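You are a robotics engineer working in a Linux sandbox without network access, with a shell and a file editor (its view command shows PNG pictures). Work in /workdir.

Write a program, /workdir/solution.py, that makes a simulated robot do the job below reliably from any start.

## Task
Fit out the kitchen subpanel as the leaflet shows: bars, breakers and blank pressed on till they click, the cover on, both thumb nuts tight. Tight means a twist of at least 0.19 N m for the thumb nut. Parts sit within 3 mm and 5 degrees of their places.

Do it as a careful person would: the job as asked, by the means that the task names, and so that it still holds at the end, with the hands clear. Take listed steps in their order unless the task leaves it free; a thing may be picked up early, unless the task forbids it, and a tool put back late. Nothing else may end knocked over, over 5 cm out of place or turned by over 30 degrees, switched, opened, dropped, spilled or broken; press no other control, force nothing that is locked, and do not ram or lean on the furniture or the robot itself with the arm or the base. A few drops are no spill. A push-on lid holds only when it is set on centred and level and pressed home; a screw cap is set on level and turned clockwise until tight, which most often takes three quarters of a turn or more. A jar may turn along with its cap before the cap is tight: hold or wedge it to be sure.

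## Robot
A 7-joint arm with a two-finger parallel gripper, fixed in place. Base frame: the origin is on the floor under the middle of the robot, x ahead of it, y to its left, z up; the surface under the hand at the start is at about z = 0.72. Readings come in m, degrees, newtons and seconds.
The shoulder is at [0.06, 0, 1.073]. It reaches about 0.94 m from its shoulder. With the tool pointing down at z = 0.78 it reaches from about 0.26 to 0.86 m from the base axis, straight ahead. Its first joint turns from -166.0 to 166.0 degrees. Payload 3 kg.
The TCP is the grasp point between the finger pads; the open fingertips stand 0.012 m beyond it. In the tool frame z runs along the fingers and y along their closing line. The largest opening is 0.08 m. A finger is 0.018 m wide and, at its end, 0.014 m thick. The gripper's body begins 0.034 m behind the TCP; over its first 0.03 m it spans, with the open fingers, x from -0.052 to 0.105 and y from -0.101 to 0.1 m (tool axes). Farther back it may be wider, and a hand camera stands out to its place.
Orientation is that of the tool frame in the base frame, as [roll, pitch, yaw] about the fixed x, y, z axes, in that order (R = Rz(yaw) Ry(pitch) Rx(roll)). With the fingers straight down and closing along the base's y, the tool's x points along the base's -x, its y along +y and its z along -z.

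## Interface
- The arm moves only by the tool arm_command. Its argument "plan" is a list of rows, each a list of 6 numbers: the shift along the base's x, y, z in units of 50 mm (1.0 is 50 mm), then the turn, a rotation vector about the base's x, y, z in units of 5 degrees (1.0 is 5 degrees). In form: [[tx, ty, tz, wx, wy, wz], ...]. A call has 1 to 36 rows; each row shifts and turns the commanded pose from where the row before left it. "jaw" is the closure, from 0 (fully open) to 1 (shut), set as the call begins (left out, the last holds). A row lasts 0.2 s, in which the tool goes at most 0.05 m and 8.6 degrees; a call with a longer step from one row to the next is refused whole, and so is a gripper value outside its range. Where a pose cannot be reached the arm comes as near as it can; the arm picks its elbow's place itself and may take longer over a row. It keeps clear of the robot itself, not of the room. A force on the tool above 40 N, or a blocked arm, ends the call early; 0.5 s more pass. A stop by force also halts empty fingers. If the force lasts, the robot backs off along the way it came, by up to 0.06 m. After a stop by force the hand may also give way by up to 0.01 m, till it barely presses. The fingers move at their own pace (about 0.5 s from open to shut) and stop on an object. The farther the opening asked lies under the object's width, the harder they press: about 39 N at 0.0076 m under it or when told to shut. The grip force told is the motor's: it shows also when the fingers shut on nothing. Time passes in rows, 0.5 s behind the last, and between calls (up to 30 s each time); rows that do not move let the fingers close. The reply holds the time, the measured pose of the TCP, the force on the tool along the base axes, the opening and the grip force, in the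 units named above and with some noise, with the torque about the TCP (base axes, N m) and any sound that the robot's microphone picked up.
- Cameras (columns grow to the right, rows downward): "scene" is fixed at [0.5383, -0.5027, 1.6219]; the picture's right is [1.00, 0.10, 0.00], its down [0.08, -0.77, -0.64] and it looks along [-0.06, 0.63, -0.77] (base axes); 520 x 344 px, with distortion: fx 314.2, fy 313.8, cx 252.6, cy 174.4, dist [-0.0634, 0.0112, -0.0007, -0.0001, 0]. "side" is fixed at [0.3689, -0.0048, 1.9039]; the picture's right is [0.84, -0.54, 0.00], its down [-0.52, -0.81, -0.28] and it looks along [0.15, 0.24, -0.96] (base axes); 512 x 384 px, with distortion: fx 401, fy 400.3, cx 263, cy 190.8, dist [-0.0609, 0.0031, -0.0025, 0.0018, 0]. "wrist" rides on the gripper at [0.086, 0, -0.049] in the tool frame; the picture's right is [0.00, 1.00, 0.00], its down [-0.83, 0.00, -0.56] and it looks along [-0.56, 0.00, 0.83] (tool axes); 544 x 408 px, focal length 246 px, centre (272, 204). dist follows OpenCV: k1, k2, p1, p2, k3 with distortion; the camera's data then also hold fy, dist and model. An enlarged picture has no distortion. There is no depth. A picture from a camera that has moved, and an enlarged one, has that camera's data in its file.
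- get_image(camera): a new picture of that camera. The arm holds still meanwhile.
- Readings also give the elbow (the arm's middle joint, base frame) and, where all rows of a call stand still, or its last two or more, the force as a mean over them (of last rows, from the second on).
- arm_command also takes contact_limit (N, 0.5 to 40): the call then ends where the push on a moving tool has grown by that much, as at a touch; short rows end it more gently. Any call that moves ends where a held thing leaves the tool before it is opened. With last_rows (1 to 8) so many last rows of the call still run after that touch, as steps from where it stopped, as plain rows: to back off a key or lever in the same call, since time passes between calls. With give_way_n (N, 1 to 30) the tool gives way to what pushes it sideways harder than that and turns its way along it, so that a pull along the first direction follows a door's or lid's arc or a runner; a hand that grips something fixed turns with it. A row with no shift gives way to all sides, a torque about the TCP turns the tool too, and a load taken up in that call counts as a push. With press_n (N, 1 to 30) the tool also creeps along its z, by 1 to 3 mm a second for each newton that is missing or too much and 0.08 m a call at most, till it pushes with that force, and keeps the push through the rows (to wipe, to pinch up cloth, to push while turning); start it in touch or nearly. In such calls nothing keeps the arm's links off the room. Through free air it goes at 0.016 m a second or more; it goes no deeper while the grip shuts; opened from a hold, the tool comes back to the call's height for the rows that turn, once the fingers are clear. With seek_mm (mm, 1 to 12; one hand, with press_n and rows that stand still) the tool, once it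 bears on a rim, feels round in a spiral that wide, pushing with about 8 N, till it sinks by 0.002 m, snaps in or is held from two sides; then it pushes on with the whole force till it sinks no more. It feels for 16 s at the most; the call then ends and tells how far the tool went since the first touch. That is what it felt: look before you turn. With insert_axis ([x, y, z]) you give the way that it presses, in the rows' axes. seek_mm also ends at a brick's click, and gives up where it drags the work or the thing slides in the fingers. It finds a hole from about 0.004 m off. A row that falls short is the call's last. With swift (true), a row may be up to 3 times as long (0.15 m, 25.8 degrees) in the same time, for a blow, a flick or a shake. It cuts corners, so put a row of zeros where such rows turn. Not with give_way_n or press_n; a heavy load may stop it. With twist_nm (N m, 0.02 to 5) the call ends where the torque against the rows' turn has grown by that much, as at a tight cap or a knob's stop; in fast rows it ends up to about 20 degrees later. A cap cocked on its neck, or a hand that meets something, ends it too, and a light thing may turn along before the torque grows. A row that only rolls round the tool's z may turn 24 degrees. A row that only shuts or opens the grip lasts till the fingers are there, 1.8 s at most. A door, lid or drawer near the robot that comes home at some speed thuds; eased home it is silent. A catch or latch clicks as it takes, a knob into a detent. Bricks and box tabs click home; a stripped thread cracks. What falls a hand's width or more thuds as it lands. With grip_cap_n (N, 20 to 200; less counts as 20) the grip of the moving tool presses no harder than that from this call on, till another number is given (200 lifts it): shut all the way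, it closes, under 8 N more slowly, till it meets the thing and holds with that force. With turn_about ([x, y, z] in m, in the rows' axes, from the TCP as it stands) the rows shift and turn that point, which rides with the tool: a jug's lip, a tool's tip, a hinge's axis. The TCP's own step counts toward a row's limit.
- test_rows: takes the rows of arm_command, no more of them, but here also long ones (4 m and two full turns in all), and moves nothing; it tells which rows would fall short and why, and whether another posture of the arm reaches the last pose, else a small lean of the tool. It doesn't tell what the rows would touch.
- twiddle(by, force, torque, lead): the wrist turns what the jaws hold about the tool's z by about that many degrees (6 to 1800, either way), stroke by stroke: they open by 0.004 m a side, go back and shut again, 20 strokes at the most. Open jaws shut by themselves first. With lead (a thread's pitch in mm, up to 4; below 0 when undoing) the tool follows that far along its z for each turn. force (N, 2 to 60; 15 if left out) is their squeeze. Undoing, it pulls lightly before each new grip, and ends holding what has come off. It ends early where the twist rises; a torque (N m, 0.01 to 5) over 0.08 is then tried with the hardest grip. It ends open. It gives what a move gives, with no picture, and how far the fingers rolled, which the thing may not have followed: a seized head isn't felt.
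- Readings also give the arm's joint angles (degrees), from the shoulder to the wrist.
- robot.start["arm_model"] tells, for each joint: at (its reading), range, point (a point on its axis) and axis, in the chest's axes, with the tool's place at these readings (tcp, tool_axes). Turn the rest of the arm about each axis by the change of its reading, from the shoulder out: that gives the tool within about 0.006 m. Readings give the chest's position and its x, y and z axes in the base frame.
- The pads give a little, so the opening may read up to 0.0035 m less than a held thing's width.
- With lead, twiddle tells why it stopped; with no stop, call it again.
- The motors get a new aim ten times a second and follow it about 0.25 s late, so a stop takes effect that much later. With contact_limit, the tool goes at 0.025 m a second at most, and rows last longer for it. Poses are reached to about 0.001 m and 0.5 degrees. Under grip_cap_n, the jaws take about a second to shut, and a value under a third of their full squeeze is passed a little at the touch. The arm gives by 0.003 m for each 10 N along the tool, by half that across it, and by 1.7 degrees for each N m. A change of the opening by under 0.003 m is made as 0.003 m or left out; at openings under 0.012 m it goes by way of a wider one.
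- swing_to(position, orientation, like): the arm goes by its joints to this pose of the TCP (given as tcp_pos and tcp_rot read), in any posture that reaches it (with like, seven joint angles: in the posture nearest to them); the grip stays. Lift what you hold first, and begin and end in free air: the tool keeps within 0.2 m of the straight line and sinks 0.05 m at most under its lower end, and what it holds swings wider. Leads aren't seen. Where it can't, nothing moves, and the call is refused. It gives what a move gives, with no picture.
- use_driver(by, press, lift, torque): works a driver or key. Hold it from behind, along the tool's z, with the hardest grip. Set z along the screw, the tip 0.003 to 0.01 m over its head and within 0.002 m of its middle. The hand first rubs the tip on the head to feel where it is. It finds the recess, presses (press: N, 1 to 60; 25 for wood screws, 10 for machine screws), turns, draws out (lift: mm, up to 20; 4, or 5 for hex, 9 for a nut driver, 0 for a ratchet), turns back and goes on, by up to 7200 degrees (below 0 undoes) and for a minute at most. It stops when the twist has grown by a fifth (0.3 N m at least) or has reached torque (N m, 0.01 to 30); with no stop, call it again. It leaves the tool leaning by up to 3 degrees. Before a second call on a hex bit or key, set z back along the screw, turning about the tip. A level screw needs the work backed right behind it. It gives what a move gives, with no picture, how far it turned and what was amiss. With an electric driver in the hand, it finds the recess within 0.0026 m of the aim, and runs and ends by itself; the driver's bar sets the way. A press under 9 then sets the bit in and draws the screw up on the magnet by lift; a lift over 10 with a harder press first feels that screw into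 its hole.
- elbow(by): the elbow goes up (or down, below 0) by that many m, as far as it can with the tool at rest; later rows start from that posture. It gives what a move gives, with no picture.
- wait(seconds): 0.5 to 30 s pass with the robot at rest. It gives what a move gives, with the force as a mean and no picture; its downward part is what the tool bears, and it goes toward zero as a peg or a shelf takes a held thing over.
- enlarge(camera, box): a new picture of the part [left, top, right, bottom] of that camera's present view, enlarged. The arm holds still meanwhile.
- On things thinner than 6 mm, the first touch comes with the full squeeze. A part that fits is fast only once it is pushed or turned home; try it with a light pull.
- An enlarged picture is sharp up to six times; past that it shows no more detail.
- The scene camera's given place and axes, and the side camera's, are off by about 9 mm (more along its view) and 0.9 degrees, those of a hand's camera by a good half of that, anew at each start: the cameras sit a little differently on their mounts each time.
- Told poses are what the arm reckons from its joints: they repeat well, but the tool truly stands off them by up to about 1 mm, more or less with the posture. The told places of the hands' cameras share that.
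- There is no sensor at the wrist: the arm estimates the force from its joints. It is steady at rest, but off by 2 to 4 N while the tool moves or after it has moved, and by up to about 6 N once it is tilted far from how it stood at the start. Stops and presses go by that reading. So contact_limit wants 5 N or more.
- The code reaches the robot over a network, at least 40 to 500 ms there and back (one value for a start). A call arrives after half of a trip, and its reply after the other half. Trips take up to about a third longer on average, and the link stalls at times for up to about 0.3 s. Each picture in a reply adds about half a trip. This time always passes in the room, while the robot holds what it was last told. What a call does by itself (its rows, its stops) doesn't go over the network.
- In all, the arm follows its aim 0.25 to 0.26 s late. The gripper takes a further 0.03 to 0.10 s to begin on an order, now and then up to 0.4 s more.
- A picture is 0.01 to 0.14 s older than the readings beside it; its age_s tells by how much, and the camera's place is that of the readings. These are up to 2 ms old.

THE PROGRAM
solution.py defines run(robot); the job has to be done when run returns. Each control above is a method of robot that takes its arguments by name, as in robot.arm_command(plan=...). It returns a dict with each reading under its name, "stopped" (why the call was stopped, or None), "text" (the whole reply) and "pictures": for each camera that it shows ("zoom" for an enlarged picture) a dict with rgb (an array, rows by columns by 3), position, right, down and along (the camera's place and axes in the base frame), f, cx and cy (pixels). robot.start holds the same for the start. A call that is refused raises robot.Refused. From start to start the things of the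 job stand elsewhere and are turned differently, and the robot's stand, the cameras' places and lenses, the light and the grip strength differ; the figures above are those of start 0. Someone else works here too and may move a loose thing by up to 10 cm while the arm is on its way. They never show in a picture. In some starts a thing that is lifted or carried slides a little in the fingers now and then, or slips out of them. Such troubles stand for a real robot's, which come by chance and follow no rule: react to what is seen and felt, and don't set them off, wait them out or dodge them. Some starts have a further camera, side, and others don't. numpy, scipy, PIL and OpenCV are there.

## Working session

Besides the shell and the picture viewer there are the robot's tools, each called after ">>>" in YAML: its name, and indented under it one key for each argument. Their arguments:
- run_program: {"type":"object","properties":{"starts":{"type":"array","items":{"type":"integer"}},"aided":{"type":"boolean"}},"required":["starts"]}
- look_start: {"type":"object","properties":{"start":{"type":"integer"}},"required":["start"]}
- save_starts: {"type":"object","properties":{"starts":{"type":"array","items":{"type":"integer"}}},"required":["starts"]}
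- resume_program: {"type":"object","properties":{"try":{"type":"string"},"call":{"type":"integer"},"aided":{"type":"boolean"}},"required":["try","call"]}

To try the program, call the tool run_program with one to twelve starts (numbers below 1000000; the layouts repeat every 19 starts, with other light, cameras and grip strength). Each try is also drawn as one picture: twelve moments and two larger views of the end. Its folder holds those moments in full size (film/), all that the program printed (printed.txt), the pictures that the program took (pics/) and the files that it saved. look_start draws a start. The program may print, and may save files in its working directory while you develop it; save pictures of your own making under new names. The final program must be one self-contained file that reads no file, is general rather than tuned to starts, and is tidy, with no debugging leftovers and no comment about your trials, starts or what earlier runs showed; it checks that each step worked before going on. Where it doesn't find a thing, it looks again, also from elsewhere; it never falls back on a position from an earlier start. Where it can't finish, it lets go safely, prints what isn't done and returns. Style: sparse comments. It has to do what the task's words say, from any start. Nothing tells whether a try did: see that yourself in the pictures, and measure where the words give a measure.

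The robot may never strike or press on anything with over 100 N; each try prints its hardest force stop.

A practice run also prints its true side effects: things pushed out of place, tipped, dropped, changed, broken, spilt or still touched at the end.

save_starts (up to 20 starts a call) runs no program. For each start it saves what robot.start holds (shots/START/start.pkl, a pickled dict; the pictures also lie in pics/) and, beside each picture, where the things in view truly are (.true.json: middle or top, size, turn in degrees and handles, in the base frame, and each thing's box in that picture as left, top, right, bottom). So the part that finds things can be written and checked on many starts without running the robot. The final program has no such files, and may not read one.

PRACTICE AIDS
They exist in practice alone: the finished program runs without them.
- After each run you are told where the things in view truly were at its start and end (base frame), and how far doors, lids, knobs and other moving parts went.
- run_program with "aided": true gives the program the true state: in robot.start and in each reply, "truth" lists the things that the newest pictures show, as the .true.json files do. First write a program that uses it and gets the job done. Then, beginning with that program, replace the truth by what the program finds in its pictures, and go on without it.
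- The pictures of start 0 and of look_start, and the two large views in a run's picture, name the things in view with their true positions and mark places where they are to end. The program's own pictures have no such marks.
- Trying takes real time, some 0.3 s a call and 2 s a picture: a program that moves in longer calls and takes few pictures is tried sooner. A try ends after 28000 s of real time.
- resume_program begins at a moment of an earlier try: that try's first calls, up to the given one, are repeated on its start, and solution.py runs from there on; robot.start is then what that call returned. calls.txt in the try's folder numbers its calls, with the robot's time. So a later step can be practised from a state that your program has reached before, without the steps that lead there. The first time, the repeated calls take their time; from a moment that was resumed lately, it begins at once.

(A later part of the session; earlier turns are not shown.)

```bash
cd /workdir; cat src/i_hand.py; cat src/b_models.py; cat src/z_run.py
```

```text
# ---------------------------------------------------------------- picking up and setting down

LIFT = 55 * MM


class Handler(Looker):
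    """Takes parts, stands them up and sets them down."""

    def __init__(self, robot):
        super().__init__(robot)
        self.grip = self.lay = None
        self.bad_spots, self.let_downs = [], collections.Counter()

    def usable(self, pose, grips, obstacles, count=6, margin=3 * MM):
        """Some grips that the hand can take on a part at pose, best first."""
        tools = [pose @ grip.pose for grip in grips]
        if not tools:
            return []
        postures, reached = self.linkage.solve(tools + [backed(T, LIFT) for T in tools])
        joints, found = self.linkage.forward(postures)[1], []
        costs = [grip.cost + 12 * self.let_downs[grip] for grip in grips] + 1.5 * self.linkage.strain(postures[:len(grips)])
        for i in sorted(np.flatnonzero(reached.reshape(2, -1).all(0)), key=lambda i: costs[i]):
            room = self.room_for(obstacles, tools[i], grips[i].gap, joints[i], margin)
            if room >= margin and obstacles.hand_room(tools[i], grips[i].width + 2 * MM, MM) >= 0:
                found.append((costs[i] - 1.5 * room / MM, i))
                if len(found) >= count:
                    break
        return [grips[i] for _, i in sorted(found)]

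    @staticmethod
    def room_for(obstacles, tool, gap, joints, least):
        room = min(12 * MM, obstacles.arm_room(joints))
        ways = (raised, backed) if abs(tool[2, 1]) > 0.03 else (raised,)
        for T in [tool] + [way(tool, height) for way in ways for height in (LIFT / 2, LIFT)]:
            if room >= least:
                room = min(room, obstacles.hand_room(T, gap, 12 * MM))
        return room

    def at_seat(self, grips, seats):
        """The grips with which a part can be brought to one of its seats, each with that seat."""
        pairs = list(itertools.product(grips, seats))
        tools = [seat @ grip.pose for grip, seat in pairs]
        postures, reached = self.linkage.solve(tools + [raised(T, 0.1) for T in tools])
        strain = abs(postures[:len(pairs), 6] - self.linkage.easy[6].mean())
        return {pairs[i][0]: pairs[i][1] for i in np.argsort(-strain) if reached.reshape(2, -1).all(0)[i]}

    def onward(self, kind, rest, seats):
        """The grips that bring a part in this rest a step nearer to its seat."""
        if rest == 0:
            return list(self.at_seat([grip for grip in grips_at(kind, 0) if grip.final], seats))
        if kind in BARS:
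            return rolls()
        return [grip for grip in grips_at(kind, rest) if grip in grips_at(kind, 0)]

    def free_spot(self, thing, grip, lay, then=None, shun=None):
        """A pose on the bench at which the part can be set down, and taken again by one of the grips then."""
        kind, obstacles = thing.kind, self.obstacles(thing)
        shape = kind.bulk
        local = np.array([(x, y, 0) for x in np.arange(-0.6, 0.61, 0.025) for y in np.arange(-0.18, 0.45, 0.025)])
        grid = apply(self.panel, local)
        space = cKDTree(obstacles.points[:, :2]).query(grid[:, :2])[0]
        reach = np.linalg.norm((grid - self.linkage.shoulder)[:, :2], axis=1)
        edge = np.minimum(local[:, :2] - BENCH[0], BENCH[1] - local[:, :2]).min(1)
        way = np.linspace(apply(inv(self.panel), thing.centre), local, 20)
        over_panel = (abs(way[..., :2]) < PANEL.shape.hi[:2]).all(2).mean(0)
        costs = 3 * (shape.radius + 0.07 - space).clip(0) + 0.5 * abs(reach - 0.58) + 1.5 * (0.14 - edge).clip(0)
        costs += 0.3 * np.linalg.norm(grid - thing.centre, axis=1) + 0.5 * np.sqrt(over_panel)
        keep = (space > (shape.hi - shape.lo)[:2].min() / 2 + 0.012) & (reach > 0.33) & (reach < 0.78)
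        for place in self.bad_spots:
            costs += 0.3 * (np.linalg.norm(grid - place, axis=1) < 0.09)
        if shun is not None:
            keep &= np.linalg.norm(grid - shun, axis=1) > 0.16 + shape.radius
        places = []
        for i in np.argsort(costs):
            if keep[i] and len(places) < 60 and all(np.linalg.norm(grid[i] - p) > 0.04 for p in places):
                places.append(grid[i])
        for group in (places[:4], places[4:20], places[20:]):
            poses = [shift(*p) @ spin(EZ, yaw) @ centred(kind, lay) for p in group for yaw in range(0, 360, 20)]
            poses = [T for T in poses if self.is_on_bench(shape, T) and obstacles.room(shape, T, 0.014) >= 0.014]
            if not poses:
                continue
            postures, reached = self.linkage.solve([T @ grip.pose for T in poses])
            joints = self.linkage.forward(postures)[1]
            strain = (abs(postures - self.linkage.easy.mean(1)) / np.ptp(self.linkage.easy, axis=1))[:, 3:].max(1)
            for i in np.argsort(strain):
                if (reached[i] and self.room_for(obstacles, poses[i] @ grip.pose, grip.gap, joints[i], 8 * MM) >= 8 * MM
                        and self.usable(poses[i], [grip], obstacles, 1)
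                        and (then is None or self.usable(poses[i], then, obstacles, 1, 9 * MM))):
                    return poses[i]
        return None

    def is_on_bench(self, shape, T):
        corners = apply(inv(self.panel) @ T, shape.corners)[:, :2]
        return (corners > BENCH[0] + 0.02).all() and (corners < BENCH[1] - 0.02).all()

    def grips_on(self, thing):
        return self.any_grips_on(thing) if thing.astray else grips_at(thing.kind, thing.rest)

    def any_grips_on(self, thing):
        return suiting(any_grips(thing.kind), raised(thing.pose, -self.ground), 0.65)

    def way_to_move(self, thing, grips, rest, **wishes):
        for grip in self.usable(thing.pose, grips, self.obstacles(thing))[:4]:
            spot = self.free_spot(thing, grip, thing.kind.rests[rest], **wishes)
            if spot is not None:
                return thing, grip, spot
        return None

    def way_back(self, thing, grips, margin=2 * MM):
        """A move that brings a part onto the open bench, as nearly upright as can be."""
        kind = thing.kind
        grips = self.usable(thing.pose, grips, self.obstacles(thing), 24, margin)
        for grip in [grip for grip in grips if slips_over(thing, grip)][:12]:
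            better = [other for other in suiting(any_grips(kind), grip.lay) if other.rank < grip.rank]
            then = better[:40] if better and grip.rank >= len(kind.rests) else None
            spot = self.free_spot(thing, grip, grip.lay, then)
            if spot is not None:
                return thing, grip, spot
        return None

    def next_move(self, thing, seats):
        """What to do next for a part, as (part, grip, where to set it down or None); None if nothing can be done."""
        if thing.astray:
            return self.way_back(thing, self.any_grips_on(thing))
        kind, rest = thing.kind, thing.rest
        onward = self.onward(kind, rest, seats)
        if rest == 0 or kind in BARS:
            grips = self.usable(thing.pose, onward, self.obstacles(thing), margin=(4 if rest else 3) * MM)
            move = (thing, grips[0], None) if grips else None
        else:
            move = self.way_to_move(thing, onward, 0, then=self.onward(kind, 0, seats))
        return move or self.way_to_move(thing, grips_at(kind, rest), rest, then=onward)

    def awkward_move(self, thing, seats):
        kind, rest = thing.kind, thing.rest
        if not thing.astray:
            move = self.way_to_move(thing, awkward_grips_at(kind, rest), rest, then=self.onward(kind, rest, seats))
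            if move:
                return move
        up, angles = thing.pose[2], (0, 7, 13, 19) + (26, 33, 40) * (kind in BARS)
        steep = [grip for grip in any_grips(kind) if abs(up @ grip.pose[:, 0]) < 0.53 and up @ grip.pose[:, 2] < -0.6]
        steep = steep[::2 * (len(steep) // 900) + 1]
        askew = [rolled(*way) for way in itertools.product(steep, {s * a for a in angles for s in (1, -1)}, (8, 15))]
        askew = suiting(askew, raised(thing.pose, -self.ground), 0.48)
        askew = [grip for grip in askew if kind not in BREAKERS or bites(kind, grip)]
        return self.way_back(thing, askew + self.any_grips_on(thing), 1.2 * MM)

    def way_to_push(self, thing, _):
        """A shove that takes a part to where it can be gripped, or else away from the panel's wall."""
        shape, obstacles, grips = thing.kind.bulk, self.obstacles(thing), self.grips_on(thing)[:200]
        tight = min(obstacles.room(shape, thing.pose, 2 * MM), 2 * MM) - MM
        every, worths = list(shoves(thing, self.panel)), {}

        def off_wall(T):
            return abs((abs(apply(inv(self.panel) @ T, shape.centre)) - PANEL.shape.hi)[:2].max())

        for push in {tuple(shove.push) for shove in every}:
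            poses = [shift(*np.multiply(push, share)) @ thing.pose for share in (0.3, 0.65, 1)]
            gain = off_wall(poses[-1]) - off_wall(thing.pose)
            if self.is_on_bench(shape, poses[-1]) and all(obstacles.room(shape, T, 2 * MM) >= tight for T in poses):
                worths[push] = gain + bool(self.usable(poses[-1], grips, obstacles, 1, 5 * MM))
            elif self.over_panel(thing.centre) and 0.01 < gain < 0.031:  # it will turn about what stops it
                worths[push] = gain / 3
        for push in sorted(worths, key=worths.get, reverse=True):
            alike = [shove for shove in every if tuple(shove.push) == push]
            for shove in self.usable(thing.pose, alike, obstacles, 12, 1.5 * MM):
                if self.usable(shift(*push) @ thing.pose, [shove], obstacles, 1, 1.5 * MM):
                    return thing, shove, None
        return None

    def way_to_clear(self, thing, _):
        """A move that takes a neighbour out of the way."""
        loose = [t for t in self.things if t.kind in STOCK and not (t.fitted or t.astray) and t is not thing]
        loose.sort(key=lambda t: np.linalg.norm(t.centre - thing.centre) - t.kind.shape.radius)
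        grips = self.grips_on(thing)[:400]

        def free_without(others):
            return self.usable(thing.pose, grips, self.obstacles(thing, *others), 1)

        for count in range(1, 6):
            if free_without(loose[:count]):
                for other in loose[:count]:
                    if not free_without([t for t in loose[:count] if t is not other]):
                        for choice in (grips_at, awkward_grips_at):
                            move = self.way_to_move(other, choice(other.kind, other.rest), other.rest, shun=thing.centre)
                            if move:
                                return move
        return None

    def hover(self, thing, grip):
        """Goes over a part and, where one picture can tell, makes sure that it has not moved."""
        self.let_downs[grip] += 1
        self.arm.jaws(grip.gap)
        self.travel(backed(thing.pose @ grip.pose, LIFT))
        view, place = self.view(), thing.centre
        shown = self.share_shown(view, thing) > (0.2 if thing.kind is COVER else 0.45)
        if shown and np.linalg.norm(place - thing.doubted_at) > 3 * MM:
            ground = None if thing.astray else self.ground
            score, T = settle([view], thing.kind, thing.pose, self.bodies(thing), ground, (3, 1.5, 1, 0.6))
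            if score < 0.55 or apart(T, thing.pose)[0] > 5 * MM:
                thing.doubted_at = place
                raise Trouble(f'the {thing.kind.name} is not where it was')
            thing.pose = raised(T, max(0.0, self.ground - 0.5 * MM - thing.kind.lowest(T)))
        self.recheck(view, thing)
        if not self.usable(thing.pose, [grip], self.obstacles(thing), margin=MM):
            thing.doubted_at = place
            raise Trouble(f'something is in the way of the {thing.kind.name}')

    def descend(self, goal):
        """A touch just short of the goal is taken for the bench."""
        arm = self.arm
        arm.follow([backed(goal, LIFT - 5 * MM)])
        if arm.feel(goal, 9, 2.5 * MM):
            if arm.tool[2, 3] > goal[2, 3] + 2.5 * MM:
                arm.follow([backed(goal, LIFT)])
                raise Trouble('the hand met something')
            arm.follow([backed(goal, max(0.0, arm.tool[2, 3] - goal[2, 3]) + MM)])

    def take(self, thing, grip):
        arm = self.arm
        self.hover(thing, grip)
        self.descend(thing.pose @ grip.pose)
        if thing.astray:
            arm.pinch_softly()
        arm.jaws(SHUT)
        widths = np.array([12, 17, 21]) * MM if thing.astray and thing.kind in BARS else grip.width
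        excess = np.atleast_1d(arm.gap - widths) / MM
        if not ((excess > -5) & (excess < (2 if grip.final else 4))).any() or arm.reply['grip_force'] < 10:
            arm.jaws(grip.gap)
            arm.follow([backed(arm.aim, LIFT)], stride=0.01)
            raise Trouble(f'the {thing.kind.name} was not gripped')
        self.held, self.in_hand, self.width = thing, inv(arm.aim) @ thing.pose, arm.gap
        self.grip, self.lay = grip, thing.kind.rests[thing.rest] if grip.lay is None else grip.lay
        top = raised(arm.aim, LIFT)
        if thing.astray:
            self.pull_free()
        self.let_downs.clear()
        arm.follow([raised(arm.aim, 8 * MM), top], stride=0.02)
        self.check_hold()

    def pull_free(self):
        """Draws up a part that may be jammed, or may have clicked in where it fell; a little harder at each try."""
        arm, pops, name = self.arm, self.arm.pops, self.held.kind.name
        limit = min(15 + 5 * sum(self.let_downs.values()), 32)
        held_back = arm.follow([raised(arm.aim, 0.025)], stride=0.003, contact_limit=limit)
        popped = arm.pops > pops
        arm.pops -= popped
        if held_back and not popped and arm.gap > self.width - 3 * MM:
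            self.let_go(self.grip.gap)
            raise Trouble(f'the {name} is stuck')

    def check_hold(self):
        if self.arm.gap < self.width - 3 * MM:
            raise Trouble(f'the {self.held.kind.name} slipped out')

    def look_at_hand(self, *also):
        """Measures how the part sits in the fingers. Gives the view."""
        arm, kind, shape = self.arm, self.held.kind, self.held.kind.shape
        self.check_hold()
        view = self.view(np.vstack([apply(arm.tool @ self.in_hand, shape.corners * 1.1), *also]))
        loose = np.r_[np.array([5, 0.5, 5]) * MM, np.radians([1.5, 10, 15 if kind is NUT else 1.5])]
        slides = itertools.product((0, -6, 6), (0, 6), (0, -12, 12))
        if kind is BLANK:  # black in black fingers: only its slide along them can be told
            loose[[0, 4]], slides = (0.4 * MM, np.radians(0.5)), [(0, z, 0) for z in (0, 3, 6, 9)]
        best, enough = (None, 0), 0.88 if kind is BLANK else 0.92 if kind is NUT else 0.72
        for x, z, a in slides:
            guess = arm.tool @ shift(x * MM, 0, z * MM) @ spin(EY, a) @ self.in_hand
            found = fit_part([view], kind, guess, loose, (3, 2, 1, 0.6), self.bodies(), arm.tool[:3, :3])
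            best = max(best, found, key=lambda f: f[1])
            if best[1] > enough:
                break
        if best[1] > 0.4:
            self.in_hand = inv(arm.tool) @ best[0]
        return view

    def let_go(self, gap, lift=LIFT):
        arm = self.arm
        if self.held:
            self.held.pose, self.held = arm.tool @ self.in_hand, None
        arm.jaws(gap)
        arm.follow([raised(arm.aim, z * MM) for z in (4, 8, 12, 20)] + [raised(arm.aim, lift)], stride=0.02)

    def set_down(self, spot):
        arm, thing = self.arm, self.held
        try:
            self.travel(raised(spot @ inv(self.in_hand), 0.075))
        except NoWay:
            self.travel(raised(spot @ inv(self.in_hand), 0.04))
        if thing.kind not in BARS:
            self.recheck(self.look_at_hand())
        goal = spot @ inv(self.in_hand)
        if not arm.feel(raised(goal, 4 * MM), 7, 5 * MM):
            arm.follow([raised(goal, -1.2 * MM)], stride=0.0015, contact_limit=6)
        self.check_hold()
        if arm.tool[2, 3] > goal[2, 3] + 9 * MM:
            arm.follow([raised(arm.aim, LIFT)])
            self.bad_spots.append(apply(spot, thing.kind.shape.centre))
            raise Trouble('the spot is not free')
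        self.let_go(self.grip.gap)
        thing.pose, thing.confirmed = spot, False

    def shove(self, thing, grip):
        arm, start = self.arm, thing.pose @ grip.pose
        self.hover(thing, grip)
        self.descend(start)
        arm.follow([shift(*grip.push) @ start], stride=0.002, contact_limit=10)
        thing.pose, thing.confirmed = shift(*(arm.tool - start)[:2, 3]) @ thing.pose, False
        arm.follow([shift(*-3 * MM * unit(grip.push)) @ arm.aim, raised(arm.aim, LIFT)], stride=0.015)

    def roll(self, thing, grip):
        """Rolls a lying bar onto its base: one pad's edge presses on the base's side, the other pad backs it up."""
        arm = self.arm
        self.hover(thing, grip)
        arm.jaws(ROLL_GAP)
        path = [thing.pose @ T for T in grip.path]
        self.descend(raised(path[0], 6 * MM))
        arm.follow(path[:1], stride=0.002, rest=1)
        arm.follow(path[1:], rest=1)
        arm.jaws(ROLL_GAP + 10 * MM)
        arm.follow([raised(arm.aim, LIFT)], stride=0.015)
        thing.pose = thing.pose @ inv(thing.kind.rests[1]) @ shift(y=4 * MM)


# ---------------------------------------------------------------- the things, in mm

PITCH, FLOOR, BED, RIM, LEDGE, SHEET, STUD, PINS = 25.8, 13.5, 18.5, 66.0, 68.0, 2.0, 138.0, 72.0
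BENCH = np.array([[-0.65, -0.22], [0.65, 0.51]])
UPRIGHT = np.eye(4)
STUDS = [Solid(np.vstack([circle(x, 0, z, r) for z, r in ((64, 2.9), (77.2, 2.9), (79.8, 2.1))])) for x in (-STUD, STUD)]
SLOTS = np.arange(-4, 5) * PITCH
STAB_ROW = Shape([box(104, (13.5, 26.5), (BED, 28))])
PRONGS = Shape([box((x - 0.6, x + 0.6), (13.5, 26.5), (BED, 30), None, False) for x in SLOTS]
               + [prism(x, y, (FLOOR, 20.3), 3, sides=8) for x in (-40, 40) for y in (-PINS, PINS)])


class Kind:
    """A sort of part: its shape, the tone to seek it by, the ways it mostly lies and those it may fall into."""

    def __init__(self, name, shape, tone, rests, odd=(), period=360, blur=6.0, bulk=None):
        self.name, self.shape, self.tone, self.period, self.blur = name, shape, tone, period, blur * MM
        self.bulk = Shape(bulk, step=5) if bulk else shape
        self.rests, self.odd_rests = ([self.grounded(R) for R in group] for group in (rests, odd))

    def lowest(self, T):
        return apply(T, self.shape.corners)[:, 2].min()

    def grounded(self, T, ground=0.0):
        return raised(T, ground - self.lowest(T))


def breaker(name, tone, half):
    nose = taper([(half, 22, 44), (half, 22, 58.5), (half - 1.4, 20.6, 60)], tone)
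    toggle = box(half - 7.9, (-7.6, -1.4), (59, 68.4), DARK)
    screws = [circle(x, -30.3, 46.3, 3.2) for x in ([0] if half < 20 else [-PITCH / 2, PITCH / 2])]
    shape = Shape([box(half - 0.1, 37.8, (0.1, 45.4), DARK), nose, toggle], screws, step=1.5, patch=7)
    return Kind(name, shape, tone, [UPRIGHT, spin(EY, 90), spin(EY, -90)], [spin(EX, 90), spin(EX, -90)])


def bar(name, base, metal, tone):
    marks = [circle(x, 0, 0, 3.6)[::-1] for x in (-40, 40)]
    for x in np.arange(-4, 5) * 11:
        hole = circle(x, 14, 5.8, 1.9, 8)[:, [0, 2, 1]]
        marks += [hole[::-1], hole * [1, -1, 1], circle(x, 0, 22, 3.2, 8)]
    shape = Shape([box(54.8, 7.75, (0, 9), base), box(51.7, 5.8, (8, 20.7), metal)], marks, step=1.5, patch=7)
    return Kind(name, shape, tone, [UPRIGHT, spin(EX, 99.6)], [spin(EX, -99.6)], blur=4)


def cover():
    sheet = [box(155, y, (0, SHEET), GREY, False) for y in ((-110, -23.8), (23.8, 110))]
    sheet += [box(x, 23.8, (0, SHEET), GREY, False) for x in ((-155, -117.3), (117.3, 155))]
    labels = [box(60, (y - 10, y + 10), (1, SHEET + 0.2), YELLOW) for y in (-88, 88)]
    handles = [box(40.8, (y - 4.5, y + 4.5), (23, 35), DARK) for y in (-50, 50)]
    posts = [prism(x, y, (1, 24), 4, outlined=False, sides=6) for x in (-34, 34) for y in (-50, 50)]
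    marks = [rectangle(154.8, 109.7, SHEET), rectangle(117.4, 23.6, SHEET)]
    marks += [circle(x, 0, SHEET, 4) for x in (-STUD, STUD)]
    return Kind('cover', Shape(sheet + labels + handles + posts, marks, step=3, patch=16), YELLOW, [UPRIGHT], period=180)


def thumb_nut():
    solids = [prism(0, 0, (4.2, 16), 13.2, BRASS), prism(0, 0, (0, 4.5), 8.1, BRASS)]
    shape = Shape(solids, [circle(0, 0, 16, 3.1), circle(0, 0, 0, 4.4)[::-1]], step=1.2, patch=5)
    return Kind('thumb nut', shape, BRASS, [UPRIGHT], [spin(EX, 90), spin(EX, 180)], period=30)


def blank():
    solids = [box(11.6, 22.7, (0, 4), DARK), box(12, 27.6, (3.3, 6.1), DARK), box(4.6, 16.6, (5.5, 22.6), DARK)]
    odd = [spin(EY, 114), spin(EY, -114), spin(EY, 180)]
    return Kind('blank', Shape(solids, step=1.2, patch=6), DARK, [UPRIGHT], odd, period=180)


def panel():
    walls = [box(155, y, (FLOOR, RIM), DULL, False) for y in ((-110, -106), (106, 110))]
    walls += [box(x, 110, (FLOOR, RIM), DULL, False) for x in ((-155, -151), (151, 155))]
    floor = [box(167, 122, (0, 9), None, False), box(155, 110, (9, FLOOR), DULL, False)]
    bed = [box(121.2, 43.7, (FLOOR, BED), DARK, False), box(116.3, (13.6, 26.4), (BED - 1, BED + 0.8), COPPER, False)]
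    rails = [box(121.2, y, (FLOOR, 22.5), None, False) for y in ((-43.7, -39.5), (39.5, 43.7))]
    labels = [box((x - 7.1, x + 7.1), (-58.1, -43.9), (FLOOR - 1, FLOOR + 0.25), WHITE, False) for x in SLOTS]
    posts = [prism(x, 0, (FLOOR, RIM - 1), 7) for x in (-STUD, STUD)]
    marks = [rectangle(154.9, 109.9, RIM), rectangle(151, 106, RIM), rectangle(116.3, (13.6, 26.4), BED + 0.8)]
    marks += [rectangle((x - 7.1, x + 7.1), (-58.1, -43.9), FLOOR + 0.25) for x in SLOTS]
    solids = walls + floor + bed + rails + labels + posts + STUDS + PRONGS.solids
    bulk = walls + floor + bed + rails + [box((x - 7, x + 7), 7, (0, 80)) for x in (-STUD, STUD)]
    return Kind('panel', Shape(solids, marks, step=3, patch=22), COPPER, [UPRIGHT], blur=45, bulk=bulk)


def leaflet():
    face = [(x, y, z) for x in (-210, 210) for y, z in ((0, 0), (143, 265), (147, 263), (5, 0))]
    prop = [(x, y, z) for x in (-205, 205) for y, z in ((6, 0), (100, 172), (185, 0))]
    shape = Shape([Solid(face, WHITE), Solid(prop, None, False)], step=8, patch=40)
    return Kind('leaflet', shape, WHITE, [UPRIGHT], blur=60)


PANEL, LEAFLET, COVER = panel(), leaflet(), cover()
GROUND_BAR, NEUTRAL_BAR = bar('ground bar', GREEN, COPPER, GREEN), bar('neutral bar', GREY, DULL, GREY)
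DOUBLE = breaker('double breaker', GREEN, 25.3)
RED_BREAKER, BLUE_BREAKER, YELLOW_BREAKER = (
    breaker(name + ' breaker', tone, 12.4) for name, tone in (('red', RED), ('blue', BLUE), ('yellow', YELLOW)))
NUT, BLANK = thumb_nut(), blank()
BARS, BREAKERS = (GROUND_BAR, NEUTRAL_BAR), (DOUBLE, RED_BREAKER, BLUE_BREAKER, YELLOW_BREAKER)
STOCK = {COVER: 1, DOUBLE: 1, RED_BREAKER: 2, BLUE_BREAKER: 2, YELLOW_BREAKER: 2, GROUND_BAR: 1, NUT: 2,
         NEUTRAL_BAR: 1, BLANK: 1}

COVERED = Shape([box(155, y, (-60, SHEET)) for y in ((-110, -24), (24, 110))]
                + [box(x, 110, (-60, SHEET)) for x in ((-155, -14), (14, 155))], step=50)
STAND = Shape([box((-50, 195), 185, (690, 760)), prism(60, 0, (750, 1150), 105, sides=8)], step=50)
FINGER = Shape([box(9.5, (0, 14.5), (-8, 12)), taper([(10, (4, 16), -8), (11, (8, 27), -24), (11, (0, 27), -40)])])
PALM = Shape([taper([(23, 102, -34), (33, 104, -50), (33, 104, -100)]), box((-54, -25), 17, (-80, -36)),
              Solid([(x, y, z) for x, z in ((97, -41), (113, -65), (92, -81), (25, -85), (25, -55)) for y in (-15, 15)]),
              prism(0, 0, (-170, -100), 48, sides=8), box(35, (0, 96), (-150, -100))], step=50)


def fingers(tool, gap):
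    return [(FINGER, tool @ spin(EZ, a) @ shift(y=gap / 2)) for a in (0, 180)]


def run(robot):
    fitter, done = Fitter(robot), 0
    try:
        fitter.persist(fitter.get_bearings, attempts=3)
        for kind, seat in STEPS:
            fitter.carry_out(kind, seat)
            done += 1
    except Trouble as trouble:
        print(f'Giving up: {trouble}. Not fitted: {", ".join(kind.name for kind, _ in STEPS[done:])}.')
    else:
        print('The subpanel is fitted out.')
    if fitter.panel is not None:
        fitter.stand_back()
```

```bash
cd /workdir; cat src/h_grips.py
```

```text
# ---------------------------------------------------------------- ways to hold the parts

ROLL_GAP = 23 * MM


class Grip:
    """The tool's pose in a part's frame, the part's width between the pads, and how little the grip is liked."""

    def __init__(self, pose, width, cost, final=False, play=13):
        self.pose, self.width, self.cost, self.final = pose, width * MM, cost, final
        self.gap = min(OPEN, self.width + play * MM)
        self.lay = self.rank = self.path = self.push = None


def suiting(grips, rest, slant=0.2, headroom=4 * MM):
    """The grips with which the hand keeps off the bench when the part lies like this."""
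    rows = np.reshape([rest[2] @ grip.pose for grip in grips], (-1, 4))
    closing = abs(rows[:, 1])
    palm = (rows[:, :3] @ PALM.corners.T).min(1, initial=1) + rows[:, 3]
    tips = (np.c_[rows[:, 0], -closing, rows[:, 2]] @ FINGER.corners.T).min(1, initial=1) + rows[:, 3]
    tips -= closing * np.array([grip.gap for grip in grips]) / 2
    return list(itertools.compress(grips, (closing < slant) & (rows[:, 2] < -0.15) & (tips > 1.4 * MM) & (palm > headroom)))


def pinch(point, closing, back, width, cost=0.0, final=False):
    """The hand at point (mm) with its wrist toward back, both ways round."""
    return [Grip(frame(np.c_[np.cross(back, y), y, -back], np.array(point) * MM), width, cost, final)
            for y in (closing, -closing)]


def leaning(up, toward, degrees):
    return up * np.cos(np.radians(degrees)) + toward * np.sin(np.radians(degrees))


def fingertip(degrees):
    """How far (mm) a leaning finger reaches below the TCP."""
    return 12 * np.cos(np.radians(degrees)) + 9.5 * abs(np.sin(np.radians(degrees)))


def breaker_grips(kind):
    half, grips = kind.shape.hi[0] / MM, []
    grips += pinch((0, 0, 59.2), EY, EZ, 44, final=True)
    for s in (1, -1):
        for a in (22, 36, 46, 54, 62, 70, 77, 90):
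            for x, cost in ((half - 7, 0), (half + 1, 12))[:1 + (a > 60)]:
                grips += pinch((s * x, 0, 47 + fingertip(a)), EY, leaning(EZ, s * EX, a), 44, cost + abs(a - 60) / 6)
        for a, (y, top), (depth, cost) in itertools.product((0, -18, 18, -35, 35), ((14, 60), (33, 45.4), (-33, 45.4)),
                                                            ((19, 5), (11, 14))):
            if top < 60:
                y = np.sign(y) * (23.5 + (fingertip(90 - abs(a)) if a * y > 0 else 9.5 + abs(a) / 5))
            point = s * (half - depth + fingertip(a)), y, top / 2
            grips += pinch(point, EZ, leaning(s * EX, EY, a), top, cost + abs(a) / 4)
        for a, z in itertools.product((0, -16, 16), (22, 11)):
            point = s * (half - 17 + fingertip(a)), 0, z
            grips += pinch(point, EY, leaning(s * EX, EZ, a), 75.6, 40 + abs(a) / 4 - z / 4)
    for a in (0, -20, 20, -38, 38):
        grips += pinch((0, 0, 55), EX, leaning(EZ, EY, a), 2 * half, 5 + abs(a) / 4)
    return grips


def bar_grips():
    grips = []
    for x, a in itertools.product((0, -22, 22, -42, 42), (0, -20, 20, -36, 36)):
        cost = abs(x) / 4 + abs(a) / 4
        grips += pinch((x, 0, 12 + fingertip(a)), EY, leaning(EZ, EX, a), 11.6, cost, x == a == 0)
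        for grip in pinch((x, fingertip(a) - 5, 10.5), EZ, leaning(EY, EX, a), 21.5, cost):
            grip.pose = shift(z=10.5 * MM) @ spin(EX, -9.6) @ shift(z=-10.5 * MM) @ grip.pose
            grips.append(grip)
    return grips


def nut_grips():
    grips = []
    for yaw, (a, low) in itertools.product(range(0, 180, 15), ((0, 7), (0, 10), (-22, 4), (22, 4), (-38, 2), (38, 2))):
        side, closing = apply(spin(EZ, yaw), [EX, EY])
        back = leaning(EZ, side, a)
        point = side * 3 * back.dot(side) + EZ * (low + fingertip(a))
        grips += pinch(point, closing, back, 26, low + abs(a) / 4 + (yaw % 45 > 0), a == 0)
    return grips


def blank_grips():
    grips = []
    for a, (low, cost) in itertools.product((0, -20, 20, -36, 36), ((9, 0), (15, 8))):
        grips += pinch((a / 7, 0, low + fingertip(a)), EY, leaning(EZ, EX, a), 33.4, cost + abs(a) / 4, a == 0)
        grips += pinch((0, 0, low + fingertip(a)), EX, leaning(EZ, EY, a), 9.8, cost + abs(a) / 4)
    return grips


def cover_grips():
    return [grip for x, y, a in itertools.product((0, -16, 16), (-50, 50), (0, -15, 15, -30, 30))
            for grip in pinch((x, y, 27), EY, leaning(EZ, EX, a), 10, abs(x) / 2 + abs(a) / 4, True)]


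def roll_path(along, flip):
    """Tool poses, in the frame of a lying bar, by which one pad's edge rolls it onto its base."""
    rest, edge, gap = GROUND_BAR.rests[1], 4.5, ROLL_GAP
    hinge = shift(along, apply(rest, [0, -7.75 * MM, 9 * MM])[1] + 9 * MM)
    a = np.radians(np.arange(0, 51, 5))
    arc = [(-2.6 - edge, 16.0), (-1.3 - edge, 15.8)]
    arc += list(zip(15.5 * np.sin(a) - edge * np.cos(a), 15.5 * np.cos(a) + edge * np.sin(a)))
    arc += [(11.5, 13.5), (14, 14.5), (17, 16)]
    hand = spin(EX, 8) @ shift(0, -gap / 2, 12 * MM) @ spin(EZ, flip) @ DOWN
    return [inv(rest) @ hinge @ shift(0, y * MM, (z - 2.3) * MM) @ hand for y, z in arc]


@functools.cache
def rolls():
    """The ways to roll a lying bar, each told as a grip."""
    grips = []
    for offset, flip in itertools.product((0, -18, 18, -32, 32), (0, 180)):
        path = roll_path(offset * MM, flip)
        grips.append(Grip(path[7], ROLL_GAP / MM, abs(offset) / 2))
        grips[-1].path = path
    return grips


@functools.cache
def usual_grips(kind):
    makers = {NUT: nut_grips, BLANK: blank_grips, COVER: cover_grips, GROUND_BAR: bar_grips, NEUTRAL_BAR: bar_grips}
    return makers[kind]() if kind in makers else breaker_grips(kind)


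@functools.cache
def grips_at(kind, rest):
    """The grips that can be taken on a part in one of its rests."""
    return sorted(suiting(usual_grips(kind), kind.rests[rest]), key=lambda grip: grip.cost)


@functools.cache
def awkward_grips_at(kind, rest):
    """Askew and shallow grips that do for getting a part out of a tight place."""
    shape, grips = kind.bulk, []
    pad = np.array([(x, 0, z) for x in np.linspace(-7.5, 7.5, 6) for z in np.linspace(-6.5, 10.5, 7)]) * MM
    for grip in grips_at(kind, rest):
        if (kind.rests[rest] @ grip.pose)[2, 2] > -0.9 or (kind is NUT and grip.cost > 7) or grip.gap == OPEN:
            continue
        for x, up, pitch, roll in itertools.product((0, -6, 6), (0, 3, 6), (0, -5, 5, -9, 9, -14, 14), (0, -9, 9)):
            pose = grip.pose @ shift(x * MM, 0, -up * MM) @ spin(EY, pitch) @ spin(EX, roll)
            overlap = min((shape.depth(apply(pose, pad + [0, 0, s * grip.width * np.sin(np.radians(roll)) / 2])) < 0).sum()
                          for s in (1, -1))
            other = Grip(pose, grip.width / MM, 40 - overlap + abs(roll) + abs(pitch) / 3 + abs(x))
            if overlap >= 9 and suiting([other], kind.rests[rest]) and all(
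                    body.distance(apply(inv(T), shape.cloud), MM) >= MM for body, T in fingers(pose, grip.width + 7 * MM)):
                grips.append(other)
    return sorted(grips, key=lambda grip: grip.cost)


def lays(kind, middle):
    """Ways to set a part down, as (rank, risk, pose): in a rest, or swayed so little that it drops into it."""
    lifts = (0, 8, 16, 24, 32) if kind in BARS + (BLANK,) else (0,)
    for (i, rest), axis in itertools.product(enumerate(kind.rests + kind.odd_rests), (EX, -EX, EY, -EY)):
        rank = min(i, len(kind.rests)) + (rest[2, 2] < -0.9)
        poses = [kind.grounded(spin(axis, sway) @ rest) for sway in range(0, 60, 5)]
        rises = np.diff([apply(T, middle)[2] for T in poses]) > 0
        for (k, T), lift in itertools.product(enumerate(poses[:9]), lifts):
            if k == 0 or rises[:k + 2].all():
                yield rank, 2.5 * k + lift, raised(T, lift * MM)


@functools.cache
def skin(kind):
    """Points 2 mm apart on a part's faces, and their normals."""
    return np.array([spot for solid in kind.shape.solids for spot in solid.surface(2 * MM)]).transpose(1, 0, 2)


def pinches_round(points, closing, steps):
    """The grips, closing along an axis, whose pads meet enough of a part's surface points (mm)."""
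    for angle in range(0, 360, 10):
        back = apply(spin(closing, angle), EX if closing is EZ else EZ)
        across = np.cross(back, closing)
        x, y, z = ((points - points.mean(0)) @ np.c_[across, closing, back]).T
        for u, w in itertools.product(np.arange(-5, 6) * steps[0], np.arange(-1, 11) * steps[1]):
            swept, held = y[(abs(x - u) < 11) & (z > w - 13.5)], y[(abs(x - u) < 9.5) & (abs(z - w + 2) < 10)]
            if len(held) and z.max() < w + 30 and np.ptp(swept) < min(np.ptp(held) + 3, 77):
                touch = min((held < held.min() + 0.7).sum(), (held > held.max() - 0.7).sum())
                if touch >= 10:
                    point = points.mean(0) + u * across + w * back + (held.min() + held.max()) / 2 * closing
                    cost = np.hypot(u, w) / 3 + 200 / touch + 25 * (np.ptp(held) > 70)
                    yield from pinch(point, closing, back, np.ptp(held), cost)


@functools.cache
def rolled(grip, degrees, play):
    """A grip with the hand rolled aside; the part comes straight as the fingers close."""
    pose = grip.pose @ shift(z=-min(abs(degrees) / 6, 3) * MM) @ spin(EX, degrees)
    other = Grip(pose, grip.width / MM, grip.cost + abs(degrees) + 3 * (15 - play), play=play)
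    other.rank, other.lay = grip.rank, grip.lay
    return other


def bites(kind, grip):
    """Whether both pads meet enough of a part, so that neither just pushes it aside."""
    x, y, z = apply(inv(grip.pose), skin(kind)[0]).T
    facing = skin(kind)[1] @ grip.pose[:3, 1] * np.sign(y)
    met = y[(abs(x) < 9.5 * MM) & (abs(z - 2 * MM) < 10 * MM) & (facing > 0.7) & (abs(y) > grip.width / 2 - 8 * MM)]
    return min((met > 0).sum(), (met < 0).sum()) >= 10


def shoves(thing, panel):
    """Strokes of the shut fingers that push a part along the level, each told as a grip."""
    kind, cloud = thing.kind, apply(thing.pose, thing.kind.shape.cloud)
    length = thing.pose[:3, np.argmax(kind.shape.hi - kind.shape.lo)]
    yaws = [heading(v) + quarter for v in (length, panel[:, 0]) for quarter in range(0, 360, 90)]
    heights = cloud[:, 2].min() + 3 * MM, min(cloud[:, 2].min() + 20 * MM, cloud[:, 2].max() - 6 * MM)
    asides = (0, -0.3, 0.3) + (-0.42, 0.42) * (kind in BARS)
    for way, yaw, tilt, z, aside in itertools.product(yaws[:4], yaws, (0, -8, 8, -18, 18), heights, asides):
        ahead, across = apply(spin(EZ, way), [EX, EY])
        middle = thing.centre + aside * np.ptp(cloud @ across) * across
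        T = shift(*middle[:2], z + (fingertip(tilt) * MM)) @ spin(EZ, yaw) @ spin(EY, tilt) @ DOWN
        behind = (cloud - middle)[abs((cloud - middle) @ across) < 0.02] @ ahead
        reach = min(20, (cloud[:, 2].max() - z) / MM + 2)
        tip = (apply(T, box(9.5, 15, (12 - reach, 12)).corners) - middle) @ ahead
        T = shift(*ahead * (behind.min() - tip.max() - 1.5 * MM)) @ T
        for distance in (0.018, 0.03, 0.055):
            shove = Grip(inv(thing.pose) @ T, 0, 30 * abs(aside) + abs(tilt) / 6 + abs(wrap(way - yaw, 180)) / 10, play=0)
            shove.push = ahead * distance
            yield shove


def slips_over(thing, grip):
    """Whether the open fingers get past a part's overhangs as they come down."""
    cloud = apply(thing.pose, thing.kind.shape.cloud)
    return all(finger.distance(apply(inv(T), cloud), MM) >= MM for height in range(0, 32, 4)
               for finger, T in fingers(backed(thing.pose @ grip.pose, height * MM), grip.gap))


@functools.cache
def any_grips(kind):
    """Grips from all sides, for a part that lies anyhow. Each knows the best way in which it can set the part down."""
    points = skin(kind)[0] / MM
    steps = (6, 5) if kind in BREAKERS else (8, 2) if kind in BARS else (2.5, 2)
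    closings = (EX, EZ) if kind is NUT else (EX, EY, EZ)
    left = cover_grips() if kind is COVER else [grip for axis in closings for grip in pinches_round(points, axis, steps)]
    grips, turns = [], range(0, 180, 30) if kind is NUT else [0]
    for rank, risk, lay in sorted(lays(kind, points.mean(0) * MM), key=lambda lay: lay[:2]):
        fitting = set(suiting(left, lay, 0.7 if kind in BARS and rank and kind.lowest(lay) > MM else 0.05, 8.5 * MM))
        for grip, turn in itertools.product([grip for grip in left if grip in fitting], turns):
            cost = grip.cost + 60 * rank + risk + np.degrees(np.arccos(-(lay @ grip.pose)[2, 2].clip(-1, 1))) / 8
            grips.append(Grip(spin(EZ, turn) @ grip.pose, grip.width / MM, cost, play=10))
            grips[-1].rank, grips[-1].lay = rank, lay @ spin(EZ, -turn)
        left = [grip for grip in left if grip not in fitting]
    return sorted(grips, key=lambda grip: grip.cost)
```

```bash
cd /workdir; ls runs | tail -20; cat rl.py; grep -n -i "slip\|left the tool" runs/058_start4013/calls.txt runs/058_start4013/printed.txt | head
```

```text
052_start4009
053_start4009
054_start4009
055_start4009
056_start4007
057_start4007
058_start4013
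058_start4014
058_start4015
058_start4016
058_start4017
058_start4018
058_start4019
058_start4023
058_start4024
058_start4025
058_start4026
058_start4045
059_start4013
060_start4013
import sys,numpy as np
np.set_printoptions(suppress=True,linewidth=200,precision=3)
def log(run): return {r[0]:r for r in (eval(l.replace('np.float64','')) for l in open(f'/workdir/runs/{run}/log.txt'))}
if __name__=='__main__':
    L=log(sys.argv[1])
    for n in range(int(sys.argv[2]),int(sys.argv[3])+1):
        if n in L:
            _,k,a,r,h=L[n]
            if r['t'] is None: print(n,k); continue
            print(n,k[:5],{x:y for x,y in a.items() if x not in('position','orientation','like')},'t',r['t'],r['tcp_pos'],r['tcp_rot'],np.round(r['joint angles']).astype(int).tolist() if len(sys.argv)>4 else '','F',r['wrist_force'],'Mz',r['wrist_torque'][2],'gap',r['finger_gap'],(r['stopped'] or '')[:70],h or '')
```

```bash
cd /workdir; cat src/e_arm.py
```

```text
# ---------------------------------------------------------------- the arm

OPEN, SHUT = 0.08, 0.0


class Trouble(Exception):
    """A step that did not work out."""


class NoWay(Trouble):
    """A move that was not begun."""


class Linkage:
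    """The arm's joints. Postures are sought with the elbow on top."""

    def __init__(self, reading):
        model = reading['arm_model']
        chest = frame(np.array(reading['chest axes']).T, reading['chest position'])
        self.at, self.points = np.array(model['at']), apply(chest, model['point'])
        self.axes = unit(np.array(model['axis']) @ chest[:3, :3].T)
        self.tool = chest @ frame(Rotation.from_matrix(np.array(model['tool_axes']).T).as_matrix(), model['tcp'])
        self.shoulder = self.points[0]
        self.limits = np.array(model['range']) + [1.5, -1.5]
        self.easy = self.limits + np.array([[7], [7], [110], [2], [60], [2.5], [4]]) * [1, -1]
        self.easy[3, 0] = 36

    def forward(self, q):
        """Tool poses, joint places and joint axes for rows of joint angles."""
        q = np.atleast_2d(q)
        T, points, axes = np.tile(np.eye(4), (len(q), 1, 1)), [], []
        for point, axis, angle in zip(self.points, self.axes, np.radians(q - self.at).T):
            points.append(T[:, :3, :3] @ point + T[:, :3, 3])
            axes.append(T[:, :3, :3] @ axis)
            K = np.cross(np.eye(3), axis)
            step = np.tile(np.eye(4), (len(q), 1, 1))
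            step[:, :3, :3] += np.sin(angle)[:, None, None] * K + (1 - np.cos(angle))[:, None, None] * (K @ K)
            step[:, :3, 3] = point - step[:, :3, :3] @ point
            T = T @ step
        return T @ self.tool, np.stack(points, 1), np.stack(axes, 1)

    def solve(self, poses, start=None):
        """Joint angles for tool poses, and which they reach: well within the joints' ranges, or else from start on."""
        poses = np.reshape(poses, (-1, 4, 4))
        q = np.tile([0.0, 20, 0, 110, 0, 55, 0] if start is None else start, (len(poses), 1))
        limits = self.easy if start is None else self.limits
        if start is None:
            q[:, 0] = heading((poses[:, :3, 3] - 0.2 * poses[:, :3, 2] - self.shoulder).T)
            q[:, 6] = wrap(q[:, 0] - heading(poses[:, :3, 1].T) + 135) - 45
        for _ in range(25):
            tool, points, axes = self.forward(q)
            turn = Rotation.from_matrix(poses[:, :3, :3] @ tool[:, :3, :3].transpose(0, 2, 1)).as_rotvec()
            error = np.c_[poses[:, :3, 3] - tool[:, :3, 3], 0.3 * turn]
            J = np.concatenate([np.cross(axes, tool[:, None, :3, 3] - points), 0.3 * axes], 2)
            J[:, 2] *= 0.5
            step = J @ np.linalg.solve(J.transpose(0, 2, 1) @ J + 2e-4 * np.eye(6), error[..., None])
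            step[:, 2] *= 0.5
            q = (q + np.degrees(step[..., 0]).clip(-12, 12)).clip(*limits.T)
        return q, np.linalg.norm(error, axis=1) < 0.5 * MM

    def strain(self, postures):
        """How far (degrees) postures come within 20 degrees of the ends of the joints' ranges."""
        return (20 - np.minimum(postures - self.limits[:, 0], self.limits[:, 1] - postures)).clip(0).sum(-1)

    def bearing(self, point):
        return heading(point - self.shoulder)


class Arm:
    """The robot's controls, in terms of tool poses."""

    def __init__(self, robot):
        self.robot, self.linkage, self.mount = robot, Linkage(robot.start), np.eye(4)
        self.snaps = self.pops = 0
        self.note(robot.start)
        self.aim = self.tool
        picture = robot.start['pictures']['wrist']
        self.camera = inv(self.tool) @ View(picture, self.tool, self.gap, self.mount).told
        self.frame_size = np.array(picture['rgb'].shape[1::-1])
        self.focal = picture['f']

    def note(self, reply):
        self.reply = reply
        self.tool = frame(Rotation.from_euler('xyz', reply['tcp_rot'], degrees=True).as_matrix(), reply['tcp_pos'])
        self.q, self.gap = np.array(reply['joint angles']), reply['finger_gap']
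        self.force = np.array(reply.get('mean force', reply['wrist_force']))
        heard = ''.join(line for line in reply['text'].splitlines() if line.startswith('heard'))
        self.snaps, self.pops = self.snaps + heard.count('snap'), self.pops + heard.count('pop')
        if reply['stopped']:
            self.aim = self.tool
        return reply['stopped']

    def command(self, rows, **options):
        try:
            return self.note(self.robot.arm_command(plan=rows, **options))
        except self.robot.Refused as refusal:
            self.aim = self.tool
            raise Trouble(f'a move was refused ({refusal})')

    def follow(self, poses, stride=0.035, roll=7.0, rest=0, gap=None, **options):
        """Sets the jaws to gap and goes through the poses in straight lines. Gives the reason if it is stopped."""
        rows = []
        if gap is not None:
            rows, options['jaw'] = [[0.0] * 6] * 3, float(np.clip(1 - gap / OPEN, 0, 1))
        for T in poses:
            move = T[:3, 3] - self.aim[:3, 3]
            swing = Rotation.from_matrix(T[:3, :3] @ self.aim[:3, :3].T).as_rotvec(degrees=True)
            only_rolls = np.linalg.norm(move) < 1e-6 and np.linalg.norm(np.cross(swing, T[:3, 2])) < 1e-3
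            count = int(max(np.linalg.norm(move) / stride, np.linalg.norm(swing) / (roll if only_rolls else 7))) + 1
            rows += [np.r_[move / 0.05 / count, swing / 5 / count].tolist()] * count
            self.aim = T
        rows += [[0.0] * 6] * rest
        for i in range(0, len(rows), 36):
            if self.command(rows[i:i + 36], **options):
                break
        return self.reply['stopped']

    def feel(self, goal, limit, near):
        """Goes to goal unless it touches. The force is an estimate, so a touch that is not near goal is tried again."""
        for extra in (0, 5):
            if not self.follow([goal], contact_limit=limit + extra) or apart(self.tool, goal)[0] < near:
                break
        return self.reply['stopped']

    def swing(self, goal, posture):
        """Goes to a pose with all joints turning evenly, in stages."""
        stages = int((abs(posture - self.q) / [45, 45, 45, 60, 90, 90, 170]).max()) + 1
        path = np.linspace(self.q, posture, stages + 1)[1:]
        for q, T in zip(path, list(self.linkage.forward(path)[0][:-1]) + [goal]):
            angles = Rotation.from_matrix(T[:3, :3]).as_euler('xyz', degrees=True)
            try:
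                reply = self.robot.swing_to(position=T[:3, 3].tolist(), orientation=angles.tolist(), like=q.tolist())
                self.aim = T
                self.note(reply)
            except self.robot.Refused:
                self.follow(self.linkage.forward(np.linspace(self.q, q, 12)[1:])[0])
            if self.reply['stopped']:
                break
        return self.reply['stopped']

    def press(self, force, **options):
        """Pushes straight down. The arm gives under the push, so its aim then lies below it."""
        if not self.command([[0.0] * 6] * 6, press_n=force, insert_axis=[0, 0, -1], **options):
            self.aim = raised(self.tool, -max(0.0, self.force[2]) * 0.3 * MM)

    def ease(self):
        """Takes the push off the hand, and any marked sideways strain."""
        strain = (self.force - self.force.clip(-4, 4)) * [1, 1, 0]
        self.follow([shift(*strain * 0.15 * MM) @ self.tool])

    def jaws(self, gap):
        self.follow([], gap=gap)

    def pinch_softly(self):
        """Lets the hand centre itself on a thing that may be jammed, before the jaws shut fully."""
        self.command([[0.0] * 6] * 8, jaw=1.0, grip_cap_n=20, give_way_n=8)
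        self.aim = self.tool
        self.command([[0.0] * 6], grip_cap_n=200)

    def gaze(self, target, distance, yaw, tilt=0.0, roll=0.0):
        """The tool pose from which the camera looks at target."""
        T = spin(EZ, yaw) @ spin(EY, tilt) @ spin(EX, roll) @ DOWN
        return shift(*(target - apply(T @ self.camera, [0, 0, distance]))) @ T

    def view(self, around=None):
        """A picture; enlarged to just hold the points around, if these are given."""
        zoom = 1.0
        if around is not None:
            local = apply(inv(self.tool @ self.camera @ self.mount), around)
            uv = (self.focal * local[:, :2] / local[:, 2:].clip(0.01) + self.frame_size / 2).clip(0, self.frame_size)
            zoom = min(4.0, (self.frame_size / (np.ptp(uv, axis=0) + 1)).min())
        if zoom < 1.2:
            picture = self.robot.get_image(camera='wrist')['pictures']['wrist']
        else:
            half = self.frame_size / zoom / 2
            middle = ((uv.min(0) + uv.max(0)) / 2).clip(half, self.frame_size - half)
            corners = np.r_[middle - half, middle + half].round().astype(int).tolist()
            picture = self.robot.enlarge(camera='wrist', box=corners)['pictures']['zoom']
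        view = View(picture, self.tool, self.gap, self.mount)
        view.tool = self.tool = view.told @ inv(self.camera)
        return view
```

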